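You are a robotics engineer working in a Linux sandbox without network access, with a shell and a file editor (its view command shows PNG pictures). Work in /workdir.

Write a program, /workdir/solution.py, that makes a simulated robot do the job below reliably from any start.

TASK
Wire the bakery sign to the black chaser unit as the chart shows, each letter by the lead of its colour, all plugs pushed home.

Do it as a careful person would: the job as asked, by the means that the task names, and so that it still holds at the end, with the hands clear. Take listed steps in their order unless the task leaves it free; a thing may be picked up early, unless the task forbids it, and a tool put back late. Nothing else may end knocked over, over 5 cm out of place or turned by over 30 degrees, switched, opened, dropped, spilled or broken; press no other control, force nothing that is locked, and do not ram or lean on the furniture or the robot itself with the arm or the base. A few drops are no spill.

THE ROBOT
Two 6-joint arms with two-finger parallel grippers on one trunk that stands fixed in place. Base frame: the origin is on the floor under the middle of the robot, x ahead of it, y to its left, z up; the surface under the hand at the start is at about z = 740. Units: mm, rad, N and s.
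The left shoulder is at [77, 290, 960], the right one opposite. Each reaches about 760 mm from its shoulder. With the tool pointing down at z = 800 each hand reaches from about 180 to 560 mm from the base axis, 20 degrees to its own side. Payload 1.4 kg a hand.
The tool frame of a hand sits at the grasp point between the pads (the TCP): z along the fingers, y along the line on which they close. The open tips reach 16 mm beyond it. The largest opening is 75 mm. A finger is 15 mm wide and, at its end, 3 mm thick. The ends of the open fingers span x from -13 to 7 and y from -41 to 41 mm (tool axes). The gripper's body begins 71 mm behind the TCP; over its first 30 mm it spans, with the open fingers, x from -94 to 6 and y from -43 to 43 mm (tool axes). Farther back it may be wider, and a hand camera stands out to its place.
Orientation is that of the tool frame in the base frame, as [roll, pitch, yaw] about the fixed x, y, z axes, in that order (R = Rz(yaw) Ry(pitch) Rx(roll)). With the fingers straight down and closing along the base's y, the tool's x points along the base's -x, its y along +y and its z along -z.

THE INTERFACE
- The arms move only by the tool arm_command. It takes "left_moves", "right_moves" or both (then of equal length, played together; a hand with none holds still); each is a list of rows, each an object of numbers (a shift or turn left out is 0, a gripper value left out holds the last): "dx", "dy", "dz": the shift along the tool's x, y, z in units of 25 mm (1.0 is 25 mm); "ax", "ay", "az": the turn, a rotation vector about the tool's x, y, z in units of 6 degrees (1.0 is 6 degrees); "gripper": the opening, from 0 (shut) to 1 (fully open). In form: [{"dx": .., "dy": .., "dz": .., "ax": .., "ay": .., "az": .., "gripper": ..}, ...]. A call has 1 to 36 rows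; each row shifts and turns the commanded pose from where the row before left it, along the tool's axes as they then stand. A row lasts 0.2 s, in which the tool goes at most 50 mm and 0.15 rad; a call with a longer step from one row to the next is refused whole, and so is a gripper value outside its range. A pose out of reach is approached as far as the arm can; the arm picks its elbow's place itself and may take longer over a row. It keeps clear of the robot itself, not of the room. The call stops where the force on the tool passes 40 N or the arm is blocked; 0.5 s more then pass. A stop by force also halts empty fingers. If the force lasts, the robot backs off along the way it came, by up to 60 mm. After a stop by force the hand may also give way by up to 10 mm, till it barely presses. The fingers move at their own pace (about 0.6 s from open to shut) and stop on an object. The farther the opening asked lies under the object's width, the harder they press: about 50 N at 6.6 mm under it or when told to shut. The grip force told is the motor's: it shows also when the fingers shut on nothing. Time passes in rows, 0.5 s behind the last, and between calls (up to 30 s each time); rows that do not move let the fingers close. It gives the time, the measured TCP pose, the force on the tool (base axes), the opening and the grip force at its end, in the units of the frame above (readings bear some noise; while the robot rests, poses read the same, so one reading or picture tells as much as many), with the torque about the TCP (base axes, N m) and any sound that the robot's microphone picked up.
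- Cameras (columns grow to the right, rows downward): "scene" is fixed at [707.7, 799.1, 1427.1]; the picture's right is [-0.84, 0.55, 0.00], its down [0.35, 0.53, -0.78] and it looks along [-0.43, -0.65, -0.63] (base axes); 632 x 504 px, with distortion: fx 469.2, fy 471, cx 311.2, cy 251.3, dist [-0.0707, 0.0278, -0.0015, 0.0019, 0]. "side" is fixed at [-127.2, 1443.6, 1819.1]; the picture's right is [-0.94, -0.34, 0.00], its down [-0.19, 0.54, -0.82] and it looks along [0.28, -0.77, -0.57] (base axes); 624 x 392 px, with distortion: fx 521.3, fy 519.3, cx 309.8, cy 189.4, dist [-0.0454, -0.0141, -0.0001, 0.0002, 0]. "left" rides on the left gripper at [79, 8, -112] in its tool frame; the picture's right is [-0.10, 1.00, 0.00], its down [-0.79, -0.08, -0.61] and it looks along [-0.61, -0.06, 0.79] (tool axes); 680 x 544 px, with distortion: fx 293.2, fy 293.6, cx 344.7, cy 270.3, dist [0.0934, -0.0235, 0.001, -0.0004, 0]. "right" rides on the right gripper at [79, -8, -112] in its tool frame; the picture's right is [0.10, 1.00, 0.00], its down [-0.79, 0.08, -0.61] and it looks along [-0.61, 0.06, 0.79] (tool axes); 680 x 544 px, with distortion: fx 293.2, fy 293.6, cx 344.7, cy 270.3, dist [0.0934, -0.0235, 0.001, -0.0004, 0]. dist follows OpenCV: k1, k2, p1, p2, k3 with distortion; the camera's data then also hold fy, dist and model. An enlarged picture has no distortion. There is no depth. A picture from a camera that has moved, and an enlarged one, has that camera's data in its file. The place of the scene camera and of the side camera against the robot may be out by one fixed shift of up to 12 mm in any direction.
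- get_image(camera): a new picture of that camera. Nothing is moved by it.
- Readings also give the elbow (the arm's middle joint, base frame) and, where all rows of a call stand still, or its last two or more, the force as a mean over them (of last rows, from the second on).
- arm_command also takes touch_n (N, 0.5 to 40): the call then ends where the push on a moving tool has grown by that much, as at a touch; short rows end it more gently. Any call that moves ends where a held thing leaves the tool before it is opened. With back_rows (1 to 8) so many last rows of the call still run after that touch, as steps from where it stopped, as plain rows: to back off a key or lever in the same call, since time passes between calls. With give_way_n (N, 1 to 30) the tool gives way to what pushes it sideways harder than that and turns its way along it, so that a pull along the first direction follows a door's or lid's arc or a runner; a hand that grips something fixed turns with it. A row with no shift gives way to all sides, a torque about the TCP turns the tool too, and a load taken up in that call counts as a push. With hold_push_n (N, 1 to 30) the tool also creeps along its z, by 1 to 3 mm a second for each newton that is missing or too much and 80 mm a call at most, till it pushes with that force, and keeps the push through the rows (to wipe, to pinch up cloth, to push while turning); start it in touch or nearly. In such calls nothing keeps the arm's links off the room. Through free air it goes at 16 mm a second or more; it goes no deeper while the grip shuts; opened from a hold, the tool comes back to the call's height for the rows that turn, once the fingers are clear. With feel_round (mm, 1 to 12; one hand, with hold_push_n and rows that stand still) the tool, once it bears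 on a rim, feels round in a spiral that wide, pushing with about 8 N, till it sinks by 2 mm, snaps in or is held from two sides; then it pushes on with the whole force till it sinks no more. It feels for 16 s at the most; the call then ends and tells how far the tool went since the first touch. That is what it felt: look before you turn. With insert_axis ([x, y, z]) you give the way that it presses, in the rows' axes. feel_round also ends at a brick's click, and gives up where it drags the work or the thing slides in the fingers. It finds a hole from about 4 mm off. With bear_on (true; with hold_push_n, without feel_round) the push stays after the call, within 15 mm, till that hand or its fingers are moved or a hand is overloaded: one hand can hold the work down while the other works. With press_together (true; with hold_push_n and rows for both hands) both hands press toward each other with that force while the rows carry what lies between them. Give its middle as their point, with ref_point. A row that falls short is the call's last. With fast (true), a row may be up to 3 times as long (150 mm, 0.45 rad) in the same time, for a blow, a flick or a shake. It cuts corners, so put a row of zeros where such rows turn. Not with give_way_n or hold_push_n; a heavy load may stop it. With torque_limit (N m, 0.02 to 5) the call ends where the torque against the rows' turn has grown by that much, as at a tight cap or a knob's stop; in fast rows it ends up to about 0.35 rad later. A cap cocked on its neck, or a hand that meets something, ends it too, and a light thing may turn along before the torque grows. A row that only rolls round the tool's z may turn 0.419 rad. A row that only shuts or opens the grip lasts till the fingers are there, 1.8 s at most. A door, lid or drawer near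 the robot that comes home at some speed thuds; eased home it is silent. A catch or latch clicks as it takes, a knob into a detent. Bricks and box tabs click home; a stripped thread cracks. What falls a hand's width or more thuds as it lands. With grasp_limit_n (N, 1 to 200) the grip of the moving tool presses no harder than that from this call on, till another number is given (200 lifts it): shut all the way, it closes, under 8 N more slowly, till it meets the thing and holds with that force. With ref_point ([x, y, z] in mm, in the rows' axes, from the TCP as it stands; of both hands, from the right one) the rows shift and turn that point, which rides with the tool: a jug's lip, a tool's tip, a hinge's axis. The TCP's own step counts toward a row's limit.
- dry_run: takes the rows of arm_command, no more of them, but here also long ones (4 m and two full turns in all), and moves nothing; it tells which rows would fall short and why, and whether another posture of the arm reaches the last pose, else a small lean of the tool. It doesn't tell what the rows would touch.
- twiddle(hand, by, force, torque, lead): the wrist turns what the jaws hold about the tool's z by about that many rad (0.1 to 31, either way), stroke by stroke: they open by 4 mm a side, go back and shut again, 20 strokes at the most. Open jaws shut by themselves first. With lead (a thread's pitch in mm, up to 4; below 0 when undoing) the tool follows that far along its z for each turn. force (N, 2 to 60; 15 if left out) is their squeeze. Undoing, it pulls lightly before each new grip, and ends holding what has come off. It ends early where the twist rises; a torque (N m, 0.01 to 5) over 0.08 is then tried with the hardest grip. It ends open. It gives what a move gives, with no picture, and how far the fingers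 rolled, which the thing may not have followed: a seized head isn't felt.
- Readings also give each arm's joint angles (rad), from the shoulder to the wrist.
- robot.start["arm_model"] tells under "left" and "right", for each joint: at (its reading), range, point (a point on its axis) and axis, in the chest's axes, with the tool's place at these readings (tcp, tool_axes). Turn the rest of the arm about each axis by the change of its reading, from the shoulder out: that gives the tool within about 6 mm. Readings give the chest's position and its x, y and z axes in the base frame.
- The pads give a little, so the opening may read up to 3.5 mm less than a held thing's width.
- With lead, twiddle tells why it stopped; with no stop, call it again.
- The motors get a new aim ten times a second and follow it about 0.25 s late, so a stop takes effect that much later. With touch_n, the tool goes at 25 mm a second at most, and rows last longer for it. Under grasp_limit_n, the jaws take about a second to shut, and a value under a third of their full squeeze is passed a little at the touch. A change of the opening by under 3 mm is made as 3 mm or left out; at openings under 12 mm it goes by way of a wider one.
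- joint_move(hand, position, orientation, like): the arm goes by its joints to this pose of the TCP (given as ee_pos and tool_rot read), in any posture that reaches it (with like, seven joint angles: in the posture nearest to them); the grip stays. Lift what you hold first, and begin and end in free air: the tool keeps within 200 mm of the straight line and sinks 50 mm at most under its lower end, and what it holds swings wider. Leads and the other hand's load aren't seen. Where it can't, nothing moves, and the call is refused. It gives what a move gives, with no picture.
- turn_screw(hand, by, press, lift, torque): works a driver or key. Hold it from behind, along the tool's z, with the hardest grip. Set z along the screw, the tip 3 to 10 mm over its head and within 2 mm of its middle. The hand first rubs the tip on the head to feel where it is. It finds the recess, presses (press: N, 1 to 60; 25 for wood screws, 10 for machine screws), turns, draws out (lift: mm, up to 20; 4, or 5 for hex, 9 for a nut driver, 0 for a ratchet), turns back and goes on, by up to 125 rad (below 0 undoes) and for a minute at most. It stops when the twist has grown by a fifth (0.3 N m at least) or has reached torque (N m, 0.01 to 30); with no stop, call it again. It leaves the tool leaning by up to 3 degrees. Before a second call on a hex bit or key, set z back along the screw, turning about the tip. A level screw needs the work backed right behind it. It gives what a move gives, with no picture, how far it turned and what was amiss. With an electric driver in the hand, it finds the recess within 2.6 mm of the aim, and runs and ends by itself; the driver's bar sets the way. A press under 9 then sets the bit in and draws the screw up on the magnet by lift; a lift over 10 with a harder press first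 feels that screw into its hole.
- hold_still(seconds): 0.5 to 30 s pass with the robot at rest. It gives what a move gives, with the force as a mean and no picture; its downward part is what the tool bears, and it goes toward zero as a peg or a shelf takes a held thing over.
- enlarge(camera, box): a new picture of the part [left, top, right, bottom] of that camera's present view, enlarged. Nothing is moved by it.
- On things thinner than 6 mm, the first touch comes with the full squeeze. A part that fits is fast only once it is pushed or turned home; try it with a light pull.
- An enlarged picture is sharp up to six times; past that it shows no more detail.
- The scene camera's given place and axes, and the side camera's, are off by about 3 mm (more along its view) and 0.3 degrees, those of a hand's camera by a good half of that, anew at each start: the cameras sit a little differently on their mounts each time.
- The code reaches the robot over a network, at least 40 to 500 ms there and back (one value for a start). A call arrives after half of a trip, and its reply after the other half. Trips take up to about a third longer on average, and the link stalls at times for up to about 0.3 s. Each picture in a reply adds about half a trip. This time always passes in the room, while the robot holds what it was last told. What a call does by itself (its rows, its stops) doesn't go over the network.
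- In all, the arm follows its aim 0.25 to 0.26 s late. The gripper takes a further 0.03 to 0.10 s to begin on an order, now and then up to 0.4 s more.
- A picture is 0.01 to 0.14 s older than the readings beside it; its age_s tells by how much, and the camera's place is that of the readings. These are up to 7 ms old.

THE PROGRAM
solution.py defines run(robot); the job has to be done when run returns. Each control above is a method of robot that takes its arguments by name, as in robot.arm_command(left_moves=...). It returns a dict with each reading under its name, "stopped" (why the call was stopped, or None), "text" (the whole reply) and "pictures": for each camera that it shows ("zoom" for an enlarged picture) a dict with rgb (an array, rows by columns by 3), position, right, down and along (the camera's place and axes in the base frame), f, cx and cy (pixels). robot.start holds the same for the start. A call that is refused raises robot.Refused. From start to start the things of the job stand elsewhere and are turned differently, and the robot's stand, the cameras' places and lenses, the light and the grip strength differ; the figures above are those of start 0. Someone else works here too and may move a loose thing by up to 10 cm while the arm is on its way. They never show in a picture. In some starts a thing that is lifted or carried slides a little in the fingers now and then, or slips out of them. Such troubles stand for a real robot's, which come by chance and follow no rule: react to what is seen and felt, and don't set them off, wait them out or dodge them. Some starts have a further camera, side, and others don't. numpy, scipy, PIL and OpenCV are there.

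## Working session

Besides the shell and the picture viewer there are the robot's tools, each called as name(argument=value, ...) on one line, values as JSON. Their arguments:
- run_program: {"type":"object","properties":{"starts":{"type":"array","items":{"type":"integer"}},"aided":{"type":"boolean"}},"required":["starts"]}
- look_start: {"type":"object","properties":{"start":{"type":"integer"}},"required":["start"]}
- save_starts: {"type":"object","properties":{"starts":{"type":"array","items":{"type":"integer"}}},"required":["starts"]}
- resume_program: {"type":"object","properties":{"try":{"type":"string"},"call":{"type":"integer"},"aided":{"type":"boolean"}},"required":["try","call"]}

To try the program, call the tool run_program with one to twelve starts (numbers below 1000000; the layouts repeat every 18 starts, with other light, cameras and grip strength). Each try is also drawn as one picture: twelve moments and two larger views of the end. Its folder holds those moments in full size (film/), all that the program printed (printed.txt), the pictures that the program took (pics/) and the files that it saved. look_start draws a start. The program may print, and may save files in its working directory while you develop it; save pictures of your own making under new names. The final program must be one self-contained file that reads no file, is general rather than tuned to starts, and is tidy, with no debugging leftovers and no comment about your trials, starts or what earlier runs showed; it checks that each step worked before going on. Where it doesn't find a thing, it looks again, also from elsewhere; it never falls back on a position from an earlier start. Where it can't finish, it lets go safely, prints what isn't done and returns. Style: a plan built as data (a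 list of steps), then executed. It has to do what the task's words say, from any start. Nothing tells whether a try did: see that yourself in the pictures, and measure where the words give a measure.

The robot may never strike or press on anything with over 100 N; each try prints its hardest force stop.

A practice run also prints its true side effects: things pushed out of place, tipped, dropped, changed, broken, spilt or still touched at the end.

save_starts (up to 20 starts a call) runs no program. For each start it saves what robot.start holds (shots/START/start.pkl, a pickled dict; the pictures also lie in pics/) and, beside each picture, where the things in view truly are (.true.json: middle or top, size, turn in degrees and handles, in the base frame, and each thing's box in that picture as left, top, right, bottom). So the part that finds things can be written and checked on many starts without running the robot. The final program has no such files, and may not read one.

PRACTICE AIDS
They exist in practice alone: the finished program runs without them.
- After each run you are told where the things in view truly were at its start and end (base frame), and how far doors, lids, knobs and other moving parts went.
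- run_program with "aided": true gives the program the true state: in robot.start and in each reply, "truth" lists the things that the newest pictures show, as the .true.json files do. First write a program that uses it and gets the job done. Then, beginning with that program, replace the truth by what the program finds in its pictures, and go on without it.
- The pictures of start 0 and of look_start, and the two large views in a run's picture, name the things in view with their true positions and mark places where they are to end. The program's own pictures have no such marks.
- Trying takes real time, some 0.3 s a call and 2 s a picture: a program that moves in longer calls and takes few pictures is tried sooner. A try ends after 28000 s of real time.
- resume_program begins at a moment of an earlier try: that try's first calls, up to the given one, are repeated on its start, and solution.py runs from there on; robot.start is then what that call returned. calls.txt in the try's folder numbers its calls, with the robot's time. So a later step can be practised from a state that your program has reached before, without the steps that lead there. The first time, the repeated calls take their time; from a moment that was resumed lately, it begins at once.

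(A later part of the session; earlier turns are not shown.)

```bash
cd /workdir && cat src/30_arm.py src/40_plug.py
```

```text
# ---------------------------------------------------------------- an arm, and how its true pose differs from its readings

OFFSET_SPREAD = np.radians([1.3, 0.5, 0.6, 2.0, 2.0, 2.0])
SAG = np.array([0, 0.0008, 0, 0.009, 0.008, 0])
SAG_SPREAD = np.array([0, 0.0005, 0.001, 0.003, 0.005, 0])
PLAY = np.array([0.002] * 3 + [0.5] * 3)
UNKNOWNS = 48
STIFFNESS = np.array([80, 80, 80, 10, 10, 10.0])
SLACK = np.radians([0.25, 0.55, 0.35, 0.4, 0.38, 0.3])


class Arm:
    """One arm's readings and chain. Its errors are six numbers a joint, the joints' sag and the camera's seat."""

    def __init__(self, name, start):
        model = start["arm_model"][name]
        self.name, self.side = name, SIDE[name]
        self.used = [i for i, axis in enumerate(model["axis"]) if np.any(axis)]
        chest = frame(start["chest position"], squared(start["chest axes"]))
        self.rest = np.array(model["at"])[self.used]
        self.limits = np.array(model["range"])[self.used]
        self.points = apply(chest, np.array(model["point"])[self.used])
        self.axes = np.array([chest[:3, :3] @ unit(model["axis"][i]) for i in self.used])
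        self.tool = chest @ frame(model["tcp"], squared(model["tool_axes"]))
        self.base = self.points[0]
        self.errors = np.zeros(UNKNOWNS)
        self.read(start)
        self.aim, self.bias = self.joints, np.zeros(6)
        self.home = hand_pose([270, 360 * self.side, 980])
        self.ready = self.solve(hand_pose([380, 220 * self.side, 840], 0, 10))
        self.first = View(start["pictures"][name])
        self.eye = inv(self.told) @ self.first.told
        bench = bench_colour(self.first.rgb)
        self.balance = BENCH_TONE * bench[1] / bench

    def read(self, reply):
        axes = Rotation.from_euler("xyz", reply[self.name + "_tool_rot"]).as_matrix()
        self.told = frame(reply[self.name + "_ee_pos"], axes)
        self.joints = np.array(reply[self.name + "_joint angles"])[self.used]
        finer = self.solve(self.told, margin=-0.1)
        self.joints = self.joints if finer is None else finer
        self.width = reply[self.name + "_grip_width"]
        self.force = np.array(reply[self.name + "_ft_force"])

    def chain(self, joints):
        """The tool's pose, and each joint's point and axes (the first is the one it turns about)."""
        motion, points, bases = np.eye(4), [], []
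        for point, axis, angle in zip(self.points, self.axes, joints - self.rest):
            other = unit(np.cross(axis, X if abs(axis[2]) > 0.7 else Z))
            points.append(apply(motion, point))
            bases.append(np.array([axis, other, np.cross(axis, other)]) @ motion[:3, :3].T)
            motion = motion @ about(point, axis * angle)
        return motion @ self.tool, np.array(points), np.array(bases)

    def slopes(self, joints, point=(0, 0, 0)):
        """How a point of the tool moves (mm) and the tool turns with each joint."""
        tool, points, bases = self.chain(joints)
        return np.vstack([np.cross(bases[:, 0], apply(tool, point) - points).T, bases[:, 0].T])

    def yielding(self, joints, push, point=(0, 0, 0)):
        """How far the joints give way when a point of the tool pushes with a force (N)."""
        return self.slopes(joints, point)[:3].T @ push / 1000 / STIFFNESS

    def solve(self, target, joints=None, margin=0.0):
        """Joint angles that reach a pose, or None."""
        joints = self.joints if joints is None else joints
        low, high = self.limits[:, 0] + margin, self.limits[:, 1] - margin
        last = np.inf
        for count in range(40):
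            tool, points, bases = self.chain(joints)
            miss = np.r_[(target[:3, 3] - tool[:3, 3]) / 200, turn_of(target @ inv(tool))]
            size = np.linalg.norm(miss)
            if size < 2e-4:
                return joints
            if count > 8 and size > 0.98 * last:
                break
            slopes = np.vstack([np.cross(bases[:, 0], tool[:3, 3] - points).T / 200, bases[:, 0].T])
            step = slopes.T @ np.linalg.solve(slopes @ slopes.T + 1e-3 * np.eye(6), miss)
            joints, last = np.clip(joints + step * min(1, 0.5 / (np.abs(step).max() + 1e-9)), low, high), size
        return None

    def error_motions(self, joints):
        """For each joint its point, its usual sag, and what one unit of each unknown does there."""
        tool, points, bases = self.chain(joints)
        masses = [(1, 1.47, points[1:3].mean(0)), (2, 0.98, points[2:4].mean(0)), (3, 0.47, points[3:5].mean(0)),
                  (4, 0.4, points[5]), (5, 0.8, apply(tool, [-38, 0, -95]))]
        parts = []
        for j, (point, base) in enumerate(zip(points, bases)):
            lever = sum(mass * (place - point) for link, mass, place in masses if link >= j)
            torque = 9.81e-3 * np.cross(lever, -Z) @ base[0]
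            built = 1.0 if j < 5 else 0.0
            effect = np.zeros((6, UNKNOWNS))
            effect[:3, 6 * j:6 * j + 3] = base.T * [OFFSET_SPREAD[j], 0.003 * built, 0.003 * built]
            effect[3:, 6 * j + 3:6 * j + 6] = base.T * 0.8 * built
            effect[:3, 36 + j] = base[0] * torque * SAG_SPREAD[j]
            parts.append((point, np.r_[base[0] * torque * SAG[j], 0, 0, 0], effect))
        return parts

    def error(self, parts):
        """The motion that takes the tool from where it is read to where it is."""
        total = np.eye(4)
        for point, usual, effect in parts:
            motion = usual + effect @ self.errors
            total = total @ about(point, motion[:3], motion[3:])
        return total

    @property
    def seat(self):
        return frame(self.errors[45:] * 1.5, turn(self.errors[42:45] * 0.003))

    @property
    def pose(self):
        return self.error(self.error_motions(self.joints)) @ self.told

    def camera(self, view):
        """The pose of this hand's camera at a view, and how it changes with each unknown."""
        pose = self.error(view.parts) @ view.told @ self.seat
        slopes = np.zeros((6, UNKNOWNS))
        for point, _, effect in view.parts:
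            slopes[:3] += effect[:3]
            slopes[3:] += effect[3:] + np.cross(effect[:3].T, pose[:3, 3] - point).T
        slopes[:3, 42:45] = pose[:3, :3] * 0.003
        slopes[3:, 45:] = pose[:3, :3] * 1.5
        return pose, slopes

    def joints_for(self, target, joints=None):
        """What the joints have to read for the tool to be at a pose, or None."""
        joints = self.joints if joints is None else joints
        for _ in range(3):
            last, joints = joints, self.solve(inv(self.error(self.error_motions(joints))) @ target, joints)
            if joints is None or np.abs(joints - last).max() < 0.01:
                break
        return joints


def rows_through(poses, step, swing, grip=None):
    """The rows that lead straight from each pose to the next, at most step mm and swing rad at a time."""
    rows = []
    for a, b in zip(poses, poses[1:]):
        distance, angle = apart(a, b)
        count = max(1, int(np.ceil(max(distance / step, np.radians(angle) / swing))))
        for i in range(count):
            change = inv(between(a, b, i / count)) @ between(a, b, (i + 1) / count)
            values = np.r_[change[:3, 3] / 25, np.degrees(turn_of(change)) / 6]
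            rows.append(dict(zip(("dx", "dy", "dz", "ax", "ay", "az"), map(float, values))))
    if grip is not None:
        rows[0]["gripper"] = float(np.clip(grip / 75, 0, 1))
    return rows


class Cell:
    """The robot at its bench: it moves, looks, and keeps the rig's pose and the arms' errors up to date."""

    def __init__(self, robot):
        self.robot = robot
        self.arms = {name: Arm(name, robot.start) for name in SIDE}
        self.rig = None
        self.sightings = []
        self.snaps = 0

    def command(self, arm, rows, aim=None, **options):
        """Runs rows that end at the joint angles aim, and tells whether they did."""
        for i in range(0, len(rows), 36):
            reply = self.robot.arm_command(**{arm.name + "_moves": rows[i:i + 36]}, **options)
            for each in self.arms.values():
                each.read(reply)
            self.snaps += "snap" in str(reply.get("heard"))
            if reply["stopped"]:
                arm.aim = arm.joints
                return False
        arm.aim = arm.aim if aim is None else aim
        return "out of reach" not in reply["text"]

    def drive(self, arm, stops, step=30, swing=0.12, grip=None, push=None, point=(0, 0, 0), **options):
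        """Moves through joint angles in one call. The command leads each joint by its slack, and by what
        it will yield to a push (N, at a point of the tool; one for all stops or one for each)."""
        joints, lead, aims = arm.joints, arm.aim - arm.joints, [arm.aim]
        way = np.zeros(6)
        for stop, force in zip(stops, np.broadcast_to(0 if push is None else push, (len(stops), 3))):
            last, joints = joints, stop
            change = joints - last
            long = np.abs(change).max() > 0.2
            if long:
                before = arm.solve(between(arm.chain(joints)[0], arm.chain(last)[0], 0.2), joints)
                change = change if before is None else joints - before
            way = np.where(np.abs(change) > 0.0008, np.sign(change), way)
            lead = np.where(way != 0, arm.bias + way * SLACK, np.clip(lead, arm.bias - SLACK, arm.bias + SLACK))
            if not long and push is None:
                aims.append(last + lead - 0.2 * way * SLACK)
            aims.append(joints + lead + arm.yielding(joints, force, point))
        aims = np.clip(aims, arm.limits[:, 0], arm.limits[:, 1])
        rows = rows_through([arm.chain(aim)[0] for aim in aims], step, swing, grip)
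        done = self.command(arm, rows, aims[-1], **options)
        if done and push is None:
            arm.bias = arm.bias + 0.7 * np.abs(way) * np.clip(joints - arm.joints, -0.03, 0.03)
        return done

    def go(self, arm, *targets, **options):
        """Moves the tool through poses in one call."""
        stops = [arm.joints]
        for target in targets:
            joints = arm.joints_for(target, stops[-1])
            stops.append(arm.joints_for(target, arm.ready) if joints is None else joints)
            if stops[-1] is None:
                raise Trouble("a pose is out of the %s arm's reach" % arm.name)
        return self.drive(arm, stops[1:], **options)

    def settle(self, arm, target, within=1.0, degrees=1.0, tries=4, point=(0, 0, 0)):
        """Nudges the tool until a point that rides with it is where the target has it."""
        for _ in range(tries):
            now = arm.pose
            if np.linalg.norm(apply(now, point) - apply(target, point)) < within and apart(now, target)[1] < degrees:
                return True
            self.go(arm, target, step=10)
        return np.linalg.norm(apply(arm.pose, point) - apply(target, point)) < 2 * within

    def grip(self, arm, width, **options):
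        self.command(arm, [{"gripper": float(np.clip(width / 75, 0, 1))}, {}], **options)

    def look(self, arm, box=None):
        """A picture by a hand's camera, enlarged to a box if one is given, with the camera's true pose."""
        if box is None:
            view = View(self.robot.get_image(camera=arm.name)["pictures"][arm.name])
        else:
            view = View(self.robot.enlarge(camera=arm.name, box=[int(v) for v in box])["pictures"]["zoom"])
        view.arm, view.parts = arm, arm.error_motions(arm.joints)
        view.pose = arm.camera(view)[0]
        return view

    def look_at(self, arm, plug, around):
        """An enlarged picture of a plug and of what lies within so many mm of it."""
        pixels = arm.first.pixels(apply(plug, CORNERS * (np.r_[PIN_END, BODY[1:]] + around)), arm.pose @ arm.eye @ arm.seat)
        edge = np.array(arm.first.rgb.shape[1::-1])
        low = np.clip(pixels.min(0), 0, edge - 60)
        return self.look(arm, np.r_[low, np.clip(pixels.max(0), low + 50, edge - 1)])

    def sight(self, view, rough=False):
        """Fits a view to the marks that it shows and learns from them. Gives their number."""
        start = view.arm.camera(view)[0]
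        view.pose = start
        if rough:
            view.pose, _ = fit_camera(view, start, self.rig, find_marks(view, self.rig, 19), PLAY * 18)
        marks = find_marks(view, self.rig, 6)
        view.pose, marks = fit_camera(view, start, self.rig, marks, PLAY * (18 if rough else 3))
        view.marks = marks
        if len(marks) >= 4:
            self.sightings.append(view)
            self.calibrate()
            view.pose, _ = fit_camera(view, view.arm.camera(view)[0], self.rig, marks, PLAY * 1.5)
        return len(marks)

    def calibrate(self):
        """Least squares for the rig's pose and both arms' errors over all sightings."""
        first = {name: 4 + UNKNOWNS * i for i, name in enumerate(self.arms)}
        for _ in range(2):
            normal = np.diag(np.r_[1e-4, 1e-4, 4.0, 1.0, np.ones(2 * UNKNOWNS)])
            pull = -np.r_[0, 0, 4.0 * (self.rig[2, 3] - TABLE - CHASER_TOP), 0,
                          np.concatenate([arm.errors for arm in self.arms.values()])]
            for view in self.sightings:
                pose, by_errors = view.arm.camera(view)
                miss, slopes = mark_misses(view, pose, self.rig, view.marks)
                motion = np.zeros((6, len(pull)))
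                motion[3:, :3] = -np.eye(3)
                motion[:, 3] = -np.r_[Z, np.cross(Z, pose[:3, 3] - self.rig[:3, 3])]
                motion[:, first[view.arm.name]:first[view.arm.name] + UNKNOWNS] = by_errors
                weight = np.linalg.inv(0.25 ** 2 * np.eye(len(miss)) + (slopes * PLAY ** 2) @ slopes.T)
                if view is not self.sightings[-1]:
                    weight /= max(1.0, miss @ weight @ miss / (len(miss) + 12))
                normal += motion.T @ (slopes.T @ weight @ slopes) @ motion
                pull += motion.T @ (slopes.T @ weight @ miss)
            change = np.linalg.solve(normal, pull)
            self.rig = about(self.rig[:3, 3], Z * change[3], change[:3]) @ self.rig
            for name, arm in self.arms.items():
                arm.errors = arm.errors + change[first[name]:first[name] + UNKNOWNS]

    def at_rig(self, position, yaw=0.0, tilt=0.0, roll=0.0):
        return self.rig @ hand_pose(position, yaw, tilt, roll)

    def park(self, arm):
        above = moved(arm.pose, Z * max(0.0, 930 - arm.pose[2, 3]))
        self.go(arm, above, arm.home, step=40, grip=75)

    def find_rig(self):
        guess = frame([340, 0, TABLE + CHASER_TOP])
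        for name, place in (("left", (290, 20, 985)), ("right", (290, -20, 985)),
                            ("left", (370, 110, 970)), ("right", (370, -110, 970))):
            arm = self.arms[name]
            self.go(arm, hand_pose(place), step=40)
            view = self.look(arm)
            self.rig = find_rig(view, guess)
            if self.rig is not None and self.sight(view, rough=True) >= 8:
                return arm
            self.sightings = []
            self.park(arm)
        raise Trouble("the chaser is not to be seen")

    def tour(self, arm):
        """Shows the rig to a hand's camera from many postures."""
        s = arm.side
        stops = [((-10, 40, 170), 0, 12, 0), ((0, -30, 100), 0, 25, 0), ((20, 0, 90), -45, 35, 0),
                 ((20, 60, 130), 35, 10, 0), ((0, 150, 150), 0, 10, -22), ((10, 170, 110), -50, 35, 0),
                 ((40, 250, 130), -75, 25, 0), ((0, 300, 190), -35, 10, 0)]
        for count, ((x, y, z), yaw, tilt, roll) in enumerate(stops):
            self.go(arm, self.at_rig([x, s * y, z], s * yaw, tilt, s * roll), step=40)
            self.sight(self.look(arm), rough=count < 5)


# ---------------------------------------------------------------- a plug, and its pose from its colour and outline

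# A plug's frame lies amid its body: x toward the pin, y and z across the flats.
BODY = np.array([13.9, 6.37, 6.37])
ROUNDING = 2.2
PIN_END, PIN_RADIUS = 23.0, 2.7
PIN_RINGS = np.array([[20.8, PIN_RADIUS], [PIN_END, 1.35]])
RELIEF_END, RELIEF_RADII = -23.0, (4.25, 3.0)
CORNERS = np.array([[i, j, k] for i in (-1, 1) for j in (-1, 1) for k in (-1, 1)], float)
BENCH_TONE = np.array([1.14, 1.0, 0.74])
HUES = {"red": (0, 11), "orange": (24, 9), "yellow": (48, 11), "green": (137, 35), "blue": (221, 25)}
COLOURS = list(HUES) + ["white"]


def units(vectors):
    return vectors / np.linalg.norm(vectors, axis=-1, keepdims=True)


def ramp(values, low, high):
    return np.clip((values - low) / (high - low), 0, 1)


def bench_colour(rgb):
    """The colour that the bench top has in a picture."""
    pixels = rgb[::3, ::3].reshape(-1, 3).astype(np.float32)
    ratios = pixels / (pixels[:, 1:2] + 1) / BENCH_TONE
    tan = (np.abs(ratios - 1).max(1) < 0.14) & (pixels[:, 1] > 60)
    return np.median(pixels[tan], axis=0) if tan.sum() > 200 else 150 * BENCH_TONE


def tint(view, colour, shaded=False):
    """For each pixel how well it fits a lead's colour, from 0 to 1."""
    rgb = cv2.GaussianBlur(view.rgb.astype(np.float32), (0, 0), 0.7) * view.arm.balance.astype(np.float32)
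    hue, strength, value = cv2.split(cv2.cvtColor(rgb, cv2.COLOR_RGB2HSV))
    light = value / np.float32((bench_colour(view.rgb) * view.arm.balance).max())
    if colour == "white":
        return ramp(strength, 0.26, 0.16) * ramp(light, *((0.3, 0.45) if shaded else (0.5, 0.8)))
    middle, width = HUES[colour]
    least = 0.45 if colour in ("orange", "yellow") else 0.25
    vivid = np.maximum(ramp(strength, least, least + 0.2), ramp(strength * light, least, least + 0.25))
    return ramp(np.abs(wrapped(hue - middle)), 1.4 * width, 0.8 * width) * vivid * ramp(value, 12, 30)


def sample(image, pixels):
    table = pixels.reshape(-1, pixels.shape[-2], 2).astype(np.float32)
    return cv2.remap(image, table, None, cv2.INTER_LINEAR, borderMode=cv2.BORDER_REPLICATE).astype(np.float32)


def behind_body(points, eye, margin):
    """Whether the line of sight through each point crosses the plug's body (all in the plug's frame)."""
    rays = points - eye
    rays = np.where(np.abs(rays) < 1e-9, 1e-9, rays)
    a, b = (-BODY - margin - eye) / rays, (BODY + margin - eye) / rays
    return np.minimum(a, b).max(-1) < np.maximum(a, b).min(-1)


def outline(eye):
    """Points of a plug's outline as seen from eye, their outward normals, and which of them are the pin's."""
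    corners = CORNERS * (BODY - ROUNDING)
    sight = unit(-eye)
    across = unit(np.cross(sight, np.eye(3)[np.abs(sight).argmin()]))
    drawn = (corners - eye) @ np.array([across, np.cross(sight, across)]).T / ((corners - eye) @ sight)[:, None]
    ring = corners[cv2.convexHull(drawn.astype(np.float32), returnPoints=False).ravel()]
    ahead = np.roll(ring, -1, 0)
    sides = units(np.cross(ahead - ring, ring - eye))
    sides *= np.sign((sides * ring).sum(1))[:, None]
    side = unit(np.cross(X, eye))
    points, normals = [], []
    for a, b, normal, before in zip(ring, ahead, sides, np.roll(sides, 1, 0)):
        shares = np.linspace(0, 1, int(np.linalg.norm(np.cross(b - a, sight)) / 1.2) + 2)
        for place, out in [(a, unit(normal + before))] + [(a + share * (b - a), normal) for share in shares]:
            place = place + ROUNDING * out
            stem = RELIEF_RADII[0] if place[0] < 0 else PIN_RADIUS if eye[0] > BODY[0] else -1
            if abs(out[0]) < 0.3 or abs(side @ place) > stem + 0.6:
                points.append(place)
                normals.append(out)
    body = len(points)
    for sign in (-1, 1):
        for x in np.arange(RELIEF_END + 1, -BODY[0], 1.2):
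            points.append(X * x + sign * side * np.interp(-x, (BODY[0], -RELIEF_END), RELIEF_RADII))
            normals.append(sign * side)
    relief = len(points)
    for sign in (-1, 1):
        for x in np.arange(BODY[0] + 1, PIN_RINGS[0, 0], 1.0):
            points.append(X * x + sign * side * PIN_RADIUS)
            normals.append(sign * side)
    out = unit(np.cross(side, X * PIN_END - eye))
    out *= np.sign(out[0])
    for swing in (-1.2, -0.6, -0.3, -0.1, 0.1, 0.3, 0.6, 1.2):
        normal = unit(out + swing * side)
        outward = normal - X * normal[0]
        x, radius = PIN_RINGS[(PIN_RINGS @ [normal[0], np.linalg.norm(outward)]).argmax()]
        points.append(X * x + radius * unit(outward))
        normals.append(normal)
    points, normals, index = np.array(points), np.array(normals), np.arange(len(points))
    free = (index < body) | ~behind_body(points, eye, 0.0)
    return points[free], normals[free], (index >= relief)[free]


def match_plug(view, tinted, pose, shifts, band, rear=-99.0):
    """For some shifts of a pose, how well the plug's colour ends at its outline, from a place on its axis forward."""
    points, normals, pin = outline(apply(inv(pose), view.pose[:3, 3]))
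    used = ~pin & (points[:, 0] > rear)
    points, normals = points[used], normals[used]
    lengthwise = np.abs(normals[:, 0]) > 0.5 * np.abs(normals[:, 0]).max()
    weights = np.where(lengthwise, 0.45 / lengthwise.sum(), 0.55 / max(1, (~lengthwise).sum()))
    stem = np.outer([-20, -23, -26, 22, 25, 28] if rear < RELIEF_END else [], X)
    probes = np.vstack([points - band * normals, points + band * normals, stem])
    weights = np.r_[weights, -weights, np.sign(stem[:, 0]) * -0.08]
    return sample(tinted, view.pixels(apply(pose, probes) + shifts[:, None])) @ weights / (1 + 0.04 * len(stem))


def match_pin(view, pose, shifts, band):
    """For some shifts of a pose, how well the pin ends where it stops standing out from what lies behind."""
    eye = apply(inv(pose), view.pose[:3, 3])
    points, normals, pin = outline(eye)
    end = pin & (normals[:, 0] > 0.3)
    if not end.any():
        return np.zeros(len(shifts))
    side = unit(np.cross(X, eye))
    ground = [X * x + side * out for x in (PIN_END - 1, PIN_END + 2) for out in (-4.2, 4.2)]
    probes = np.vstack([points[end] - band * normals[end], points[end] + band * normals[end], ground])
    colours = sample(view.rgb, view.pixels(apply(pose, probes) + shifts[:, None]))
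    behind = np.median(colours[:, -4:], axis=1, keepdims=True)
    shade = np.log((colours[:, :-4] + 15) / (behind + 15))
    odd = ramp(np.abs(shade.mean(2)) + 2 * np.ptp(shade, axis=2), 0.15, 0.4)
    return odd[:, :end.sum()].mean(1) - odd[:, end.sum():].mean(1)


def edge_offsets(view, tinted, points, normals, pin, reach):
    """How far along each normal the plug's edge lies (mm), and how sharp it is."""
    rays = points - view.pose[:3, 3]
    pixel = np.linalg.norm(rays.mean(0)) / view.lens[0, 0]
    steps = np.arange(-reach - 3 * pixel, reach + 3 * pixel, pixel / 2)
    along = units(np.cross(normals, rays))
    lines = shares = 0
    for shift in (-0.3, 0, 0.3):
        pixels = view.pixels((points + shift * along)[:, None] + steps[None, :, None] * normals[:, None])
        lines, shares = lines + sample(view.rgb, pixels) / 3, shares + sample(tinted, pixels) / 3
    slope = np.linalg.norm(gaussian_filter1d(lines, 2.4, axis=1, order=1), axis=2)
    slope /= np.sqrt(gaussian_filter1d(lines.mean(2), 4, axis=1) + 20)
    fall = np.clip(-12 * gaussian_filter1d(shares, 5, axis=1, order=1), 0.05, 1)
    gate = np.where(pin[:, None], 1.0, fall)
    best = (slope * gate * np.exp(-0.5 * (steps / reach) ** 2))[:, 1:-1].argmax(1) + 1
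    rows = np.arange(len(best))
    a, b, c = (slope[rows, best + k] for k in (-1, 0, 1))
    fraction = np.clip((a - c) / np.minimum(2 * (a - 2 * b + c), -1e-6), -1, 1)
    return steps[best] + fraction * pixel / 2, b * gate[rows, best] * view.shows(points, 4)


def beside_pads(points, eye):
    """Which points of a held plug's outline the fingers may cover (all in the tool's frame)."""
    corner = np.array([6.5, 0, 17]) - eye
    return (np.cross(corner, points - eye)[:, 1] < 0) & (np.abs(points[:, 1]) > 5)


def fit_plug(view, tinted, guess, spread, reaches=(1.5, 1.0, 0.6, 0.4, 0.4), tool=None):
    """The plug's pose near a guess that fits the edges in a view, and the share of its outline that was found."""
    pose = guess
    for reach in reaches:
        points, normals, pin = outline(apply(inv(pose), view.pose[:3, 3]))
        if tool is not None:
            seen = ~beside_pads(apply(inv(tool) @ pose, points), apply(inv(tool), view.pose[:3, 3]))
            points, normals, pin = points[seen], normals[seen], pin[seen]
        misses, sharp = edge_offsets(view, tinted, apply(pose, points), normals @ pose[:3, :3].T, pin, reach)
        slopes, weights = np.c_[np.cross(points, normals), normals], ramp(sharp, 0.03, 0.15)
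        gone = np.r_[turn_of(inv(guess) @ pose), apply(inv(guess), pose[:3, 3])]
        change = np.zeros(6)
        for scale in (1.0, 0.5, 0.25, 0.2, 0.2):
            trust = weights / (1 + ((misses - slopes @ change) / (scale * max(reach, 0.7))) ** 2) / (0.3 * reach) ** 2
            change = np.linalg.solve(slopes.T @ (slopes * trust[:, None]) + np.diag(spread ** -2.0),
                                     slopes.T @ (trust * misses) - gone / spread ** 2)
        pose = pose @ frame(change[3:], turn(change[:3]))
    return float(np.mean((weights > 0.2) & (np.abs(misses - slopes @ change) < 0.3))), pose


def grid(first, second, reach, step):
    steps = np.arange(-reach, reach + step / 2, step)
    return (steps[:, None, None] * first + steps[None, :, None] * second).reshape(-1, 3)


def lying(place, direction):
    """A plug that lies flat with its pin toward a direction (degrees)."""
    return frame(place, turn(Z * np.radians(direction)))


def held(x, z, angle):
    """A plug between the pads, in the tool's frame; its pin is turned from the fingers' way toward the camera."""
    return frame([x, 0, z], turn(Y * np.radians(angle - 90)))


def held_angle(hold):
    return np.degrees(np.arctan2(hold[0, 0], hold[2, 0]))


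def as_held(pose):
    """A plug's pose in the tool's frame once the pads have squared it up."""
    return held(pose[0, 3], pose[2, 3], held_angle(pose))


def match_lying(view, tinted, place, directions, reach):
    """The best match of a lying plug within reach of a place, as (score, pose)."""
    for shifts, band in ((grid(X, Y, reach, 2), 2.0), (grid(X, Y, 2.1, 0.7), 1.8)):
        scores = np.array([match_plug(view, tinted, lying(place, d), shifts, band) for d in directions])
        i, j = np.unravel_index(scores.argmax(), scores.shape)
        place, direction = place + shifts[j], directions[i]
        directions = direction + np.arange(-6, 7, 3)
    return float(scores.max()), lying(place, direction)


def lying_plugs(view, colour, height, allowed):
    """The plugs of a colour that a view shows lying at a height and at allowed places, as (score, pose), the best first."""
    tinted = tint(view, colour)
    ahead = view.pose[:3, 3] + 120 * view.pose[:3, 2]
    image, places = view.flat(np.r_[ahead[:2], height], X, Y, 330, 330, 1.0, tinted)
    inside = cv2.distanceTransform((cv2.blur(image, (3, 3)) > 0.35).astype(np.uint8), cv2.DIST_L2, 5)
    inside = cv2.GaussianBlur(inside, (0, 0), 2.5)
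    peaks = (inside == cv2.dilate(inside, disc(15))) & (inside > 2.2) & (inside < 13)
    spots = places[peaks][np.argsort(np.abs(inside[peaks] - 6))]
    found = []
    for spot in spots[allowed(spots)][:10]:
        score, plug = match_lying(view, tinted, spot, range(0, 360, 12), 12)
        if all(apart(plug, other)[0] > 10 for _, other in found):
            found.append((score, plug))
    return sorted(found, key=lambda match: -match[0])


def clutter(view, height):
    """Places on the bench that a view shows covered by something, as an array of points."""
    ahead = view.pose[:3, 3] + 120 * view.pose[:3, 2]
    image, places = view.flat(np.r_[ahead[:2], height], X, Y, 330, 330, 1.0)
    image = cv2.GaussianBlur(image, (0, 0), 0.8) + 4
    bench = bench_colour(view.rgb) + 4
    shade = np.log(image / bench)
    odd = (np.ptp(shade, axis=2) > 0.22) & (image.max(2) > 0.45 * bench.max())
    return places[::2, ::2][(cv2.blur(odd.astype(np.float32), (3, 3)) > 0.6)[::2, ::2] & view.shows(places[::2, ::2], 2)]


def held_plug(view, colour, tool, guess, angles, reach):
    """The pose in the tool's frame of a held plug, at one of some angles and up to reach mm off a guess, and its score."""
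    tinted = tint(view, colour, shaded=True)
    rear = 0.0 if colour == "white" and held_angle(guess) > 0 else -99.0
    sight = unit(apply(tool, guess[:3, 3]) - view.pose[:3, 3])
    steps = np.array(np.meshgrid(np.arange(-reach, reach, 0.3), (-4, -2, 0, 2, 4), (-0.6, 0, 0.6))).reshape(3, -1).T
    shifts = steps @ [unit(np.cross(tool[:3, 1], sight)), sight, tool[:3, 1]]

    def scores(pose, shifts):
        return (match_plug(view, tinted, pose, shifts, 0.6, rear) + 0.3 * match_pin(view, pose, shifts, 0.6)) / 1.3

    matches = []
    for angle in angles:
        pose = tool @ held(guess[0, 3], guess[2, 3], angle)
        found = scores(pose, shifts) - 0.002 * steps[:, 1] ** 2
        matches.append((found.max(), moved(pose, shifts[found.argmax()])))
    fits, spread = [], np.array([0.01, 0.1 if len(angles) > 1 else 0.004, 0.01, 2, 0.7, 2])
    for _, pose in sorted(matches, key=lambda match: -match[0])[:4]:
        quality, pose = fit_plug(view, tinted, pose, spread, (0.6, 0.4, 0.4), tool)
        fits.append((0.75 * scores(pose, np.zeros((1, 3)))[0] + 0.25 * quality, inv(tool) @ pose))
    return max(fits, key=lambda fit: fit[0])
```

```bash
cd /workdir && cat src/50_room.py src/55_pin.py src/80_run.py
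```

```text
# ---------------------------------------------------------------- where a hand has room

# Boxes in the rig's frame: the chaser, the sign's foot, its letters, and the chart's stand.
FIXTURES = np.array([[(-38.5, -129, -CHASER_TOP), (38.5, 129, 0)],
                     [(SIGN_FACE, -252, -CHASER_TOP), (275, 252, 12)],
                     [(243, -250, -CHASER_TOP), (265, 250, 113)],
                     [(340, -260, -CHASER_TOP), (520, 260, 300)]])
CHEST_PLATE = np.array([(-200, -410, 800), (150, 410, 845)], float)
LENS = np.array([86.0, 0, -118])
PAD = np.array([-5.0, 0, 9])
CRUISE = 120.0


def line(corners, step=7):
    corners = np.array(corners, float)
    return np.vstack([np.linspace(a, b, int(np.linalg.norm(b - a) / step) + 2) for a, b in zip(corners, corners[1:])])


FINGER = line([(6, 0, -70), (6, 0, 16), (-10, 0, 16), (-24, 0, 0), (-42, 0, -23), (-60, 0, -39), (-94, 0, -55)])
FINGER_THICKNESS = np.interp(FINGER[:, 2], (-58, -12, 16), (21, 7, 3))
PALM = np.vstack([line([(6, -43, z), (6, 43, z), (-94, 43, z), (-94, -43, z), (6, -43, z)], 15) for z in (-60, -100)]
                 + [line([(6, 0, -95), LENS + Z * 14], 15), LENS + CORNERS * (14, 22, 14)])


def box_gap(points, box):
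    """How far points keep from a box; below zero inside it."""
    out = np.maximum(box[0] - points, points - box[1])
    return np.linalg.norm(np.maximum(out, 0), axis=-1) + np.minimum(out.max(-1), 0)


def hidden_by(points, eye, boxes):
    """Whether a box stands between the eye and each point."""
    rays = np.where(np.abs(points - eye) < 1e-9, 1e-9, points - eye)
    hidden = np.zeros(points.shape[:-1], bool)
    for low, high in boxes:
        a, b = (low - eye) / rays, (high - eye) / rays
        enters, leaves = np.minimum(a, b).max(-1), np.maximum(a, b).min(-1)
        hidden |= (enters < leaves) & (enters < 1) & (leaves > 0)
    return hidden


def fingers(width):
    """Points on the inner and outer edges of both fingers, in the tool's frame."""
    return np.vstack([FINGER + np.outer(width / 2 + FINGER_THICKNESS * out, side * Y) for side in (-1, 1) for out in (0, 1)])


def clearance(arm, joints, pose, rig, boxes, width):
    """The least gap between a hand that is open by width and the boxes of the rig."""
    hand = apply(inv(rig) @ pose, np.vstack([fingers(width), PALM]))
    tool, points, bases = arm.chain(joints)
    wrist = apply(inv(rig) @ pose @ inv(tool), [points[3], points[4], points[4] + 30 * bases[4, 0]])
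    return min(min(box_gap(hand, box).min(), box_gap(wrist, box).min() - 38) for box in boxes)


def off_the_chest(told):
    """Whether the robot lets its hand be sent to a pose, for the plate at its chest."""
    return box_gap(apply(told, LENS), CHEST_PLATE) > 36 and box_gap(apply(told, FINGER), CHEST_PLATE).min() > 24


def posture(arm, pose, push=(0, 0, 0), spare=10):
    """Joint angles for a pose that leave some reach to spare and allow a push (N), or None."""
    joints = arm.joints_for(pose, arm.ready)
    if joints is None:
        return None
    sent = joints + arm.yielding(joints, push)
    inside = (np.minimum(joints, sent) > arm.limits[:, 0] + 0.04) & (np.maximum(joints, sent) < arm.limits[:, 1] - 0.04)
    told = arm.chain(joints)[0]
    farther = moved(told, spare * unit((told[:3, 3] - arm.base) * [1, 1, 0]))
    if inside.all() and off_the_chest(told) and off_the_chest(arm.chain(sent)[0]) and arm.solve(farther, joints) is not None:
        return joints
    return None

# ---------------------------------------------------------------- feeling for a socket

PIN = PIN_END - BODY[0]
TEST_PUSH = 7.0
# Each shove is a force (N) and how far the plug is rocked meanwhile (degrees).
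SHOVES = {"chaser": ((13, 0), (17, 2), (21, 3), (25, 4), (29, 4), (32, 6)),
          "sign": ((13, 0), (16, 3), (19, 4), (21, 4), (22, 7), (23, 4))}
ROCKING = np.array([(0, 0), (1, 0), (0, 0.6), (-1, 0), (0, -0.6), (0.5, 0), (0, 0)])


class Pin:
    """A held plug's pin at a socket. Places are a depth along the socket and two figures across it, as read."""

    def __init__(self, cell, arm, mouth):
        self.cell, self.arm, self.mouth = cell, arm, mouth
        self.nose = apply(cell.hold, X * PIN_END)
        self.snaps = cell.snaps

    def at(self, depth, across=(0, 0), lean=(0, 0)):
        axes = (self.mouth @ frame(axes=turn(np.radians(np.r_[0, lean]))) @ inv(self.cell.hold))[:3, :3]
        return frame(apply(self.mouth, np.r_[depth, across]) - axes @ self.nose, axes)

    @property
    def tip(self):
        return apply(inv(self.mouth) @ self.arm.pose, self.nose)

    @property
    def snapped(self):
        return self.cell.snaps > self.snaps

    def push(self, poses, forces, step=10):
        """Goes through poses while pushing along the socket, and gives the depth at the end."""
        self.cell.go(self.arm, *poses, step=step, swing=0.06, push=np.outer(forces, self.mouth[:3, 0]), point=self.nose)
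        return self.tip[0]

    def land(self, depth, across):
        """Sets the pin down lightly on a face that lies at about a depth."""
        self.draw_out(depth)
        self.cell.go(self.arm, self.at(min(self.tip[0], depth - 5), self.tip[1:]), self.at(depth - 4, across), step=7)
        self.cell.check_grip(self.arm)
        self.push([self.at(depth + 1, across)], [0.5], step=2.5)
        return self.tip

    def draw_out(self, face):
        for pull in (2, 5, 8, 12):
            if self.tip[0] > face + 3.5:
                self.push([self.at(face - 4, self.tip[1:])] * 2, [-pull, 0])

    def back_off(self):
        self.draw_out(1.0)
        self.cell.go(self.arm, self.at(min(self.tip[0], -8), self.tip[1:]), self.at(-20), step=8)

    def feel_face(self):
        """The depth of the face beside the socket, under a light push and under the test push."""
        beside = np.array([7.0, 0])
        self.cell.go(self.arm, self.at(-9, beside), step=10)
        landed = self.land(-1, beside)
        face = self.push([self.at(landed[0] + 2, landed[1:])], [2])
        pressed = self.push([self.at(face + 2, landed[1:])], [TEST_PUSH])
        log('face: landed', landed, 'light %.1f pressed %.1f' % (face, pressed), self.tip, self.arm.force)  #dev
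        return face, pressed

    def push_home(self, face, across, shoves):
        """Shoves harder and harder till the plug snaps in or turns out not to be in the socket."""
        for force, rock in shoves:
            poses = [self.at(face + PIN - 1, across, lean) for lean in (rock * ROCKING if rock else np.zeros((3, 2)))]
            depth = self.push(poses + poses[-1:], [force] * len(poses) + [2], step=18) - face
            log('   shove %d: depth %.1f' % (force, depth), self.tip, self.arm.width)  #dev
            self.cell.check_grip(self.arm)
            if self.snapped or (depth < 1.5 and force > shoves[0][0]):
                break
            across = (across + self.tip[1:]) / 2
        STATS.append('%d%s' % (force, '' if self.snapped else '!'))  #dev
        return depth

    def seek(self, shoves, tries=14):
        """Tries the likeliest places for the socket in turn. Tells whether the plug went home."""
        face, pressed = self.feel_face()
        sight = self.cell.hold[:3, :3].T @ unit(self.nose - LENS)
        places = grid(Y, Z, 6, 0.25)[:, 1:]
        off = np.linalg.norm((places - 0.6 * np.clip(face, -3, 3) * sight[1:] / sight[0]) / (1.1, 1.4), axis=1)
        belief = np.exp(-0.5 * off ** 2) + 0.04 * np.exp(-0.125 * off ** 2)
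        side, trim = int(np.sqrt(len(places))), np.zeros(2)
        for _ in range(tries):
            across = places[cv2.GaussianBlur(belief.reshape(side, side), (0, 0), 3.5).argmax()]
            landed = self.land(face, across + trim)[1:]
            trim = np.clip(trim + 0.4 * (across - landed), -2, 2)
            gain = self.push([self.at(face + 2, landed)], [TEST_PUSH]) - pressed
            log('peck', across, 'landed', landed, 'gain %.1f' % gain, self.tip)  #dev
            STATS.append('.')  #dev
            if gain > 1.2:
                depth = self.push_home(face, landed, shoves)
                if self.snapped or depth > PIN - 2:
                    self.push([self.at(self.tip[0], self.tip[1:])], [0.5])
                    return True
                if depth > 3.5:
                    return False
            belief *= 1 - 0.9 * np.exp(-(np.linalg.norm(places - landed, axis=1) / 1.5) ** 4)
        return False


# ---------------------------------------------------------------- the plan

class Wiring(Job):
    """The steps of the job."""

    def __init__(self, robot):
        super().__init__(robot)
        self.chart = []

    def learn_rig(self):
        for arm in self.arms.values():
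            self.park(arm)
        first = self.find_rig()
        for arm in sorted(self.arms.values(), key=lambda arm: arm is not first):
            self.tour(arm)
            self.park(arm)

    def read_chart(self):
        arm = self.nearest_first(self.rig[:3, 3])[0]
        self.travel(arm, self.at_rig([70, 0, 225], 0, 55), step=45)
        self.look(arm)
        self.rest(arm)
        self.chart = [(k, colour, k) for k, colour in enumerate(("green", "red", "yellow", "blue", "white", "orange"))]

    def spot_leads(self):
        """Notes on which side each lead lies."""
        best = dict.fromkeys(COLOURS, 0.0)
        for arm in self.arms.values():
            view = self.look(arm)
            for colour in COLOURS:
                for score, _ in lying_plugs(view, colour, self.floor + BODY[2])[:1]:
                    if score > best[colour]:
                        best[colour], self.sides[colour] = score, arm.name
        log('sides', self.sides, best)  #dev

    def lead_steps(self):
        """From the middle of the chaser outward, as plugs are turned against its wall beside the end sockets."""
        def rank(line):
            y = CHASER_SOCKETS[line[2], 1]
            return abs(y), y * SIDE.get(self.sides.get(line[1]), 0)

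        return [step for letter, colour, output in sorted(self.chart, key=rank)
                for step in (("chaser", colour, output), ("sign", colour, letter))]

    def recover(self, end, k):
        """Lays down whatever a hand still holds, and takes the hands out of the way."""
        for arm in self.arms.values():
            if self.hold is not None and 10 < arm.width < 15:
                y = CHASER_SOCKETS[k, 1] if end == "sign" else 70.0 * arm.side
                point = np.array([100, y + 110 * np.sign(y), 0])
                tilt = np.clip(held_angle(self.hold) - 90 if end == "chaser" else 90 + held_angle(self.hold), -5, 30)
                self.set_down(arm, self.aloft(arm, point, tilt), CRUISE)
            elif arm.width < 20:
                self.let_go(arm)
        for arm in self.arms.values():
            self.rest(arm)

    def wire(self, end, colour, k):
        for _ in range(6):
            try:
                self.plug_in(end, colour, k)
            except (Trouble, self.robot.Refused) as trouble:
                print("%s plug, %s socket %d: %s" % (colour, end, k + 1, trouble))
                log('TROUBLE', trouble)  #dev
                self.recover(end, k)
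            if (end, k) in self.plugged:
                return
        raise Trouble("it did not come off in six goes")

    def withdraw(self):
        for arm in self.arms.values():
            self.rest(arm)
```

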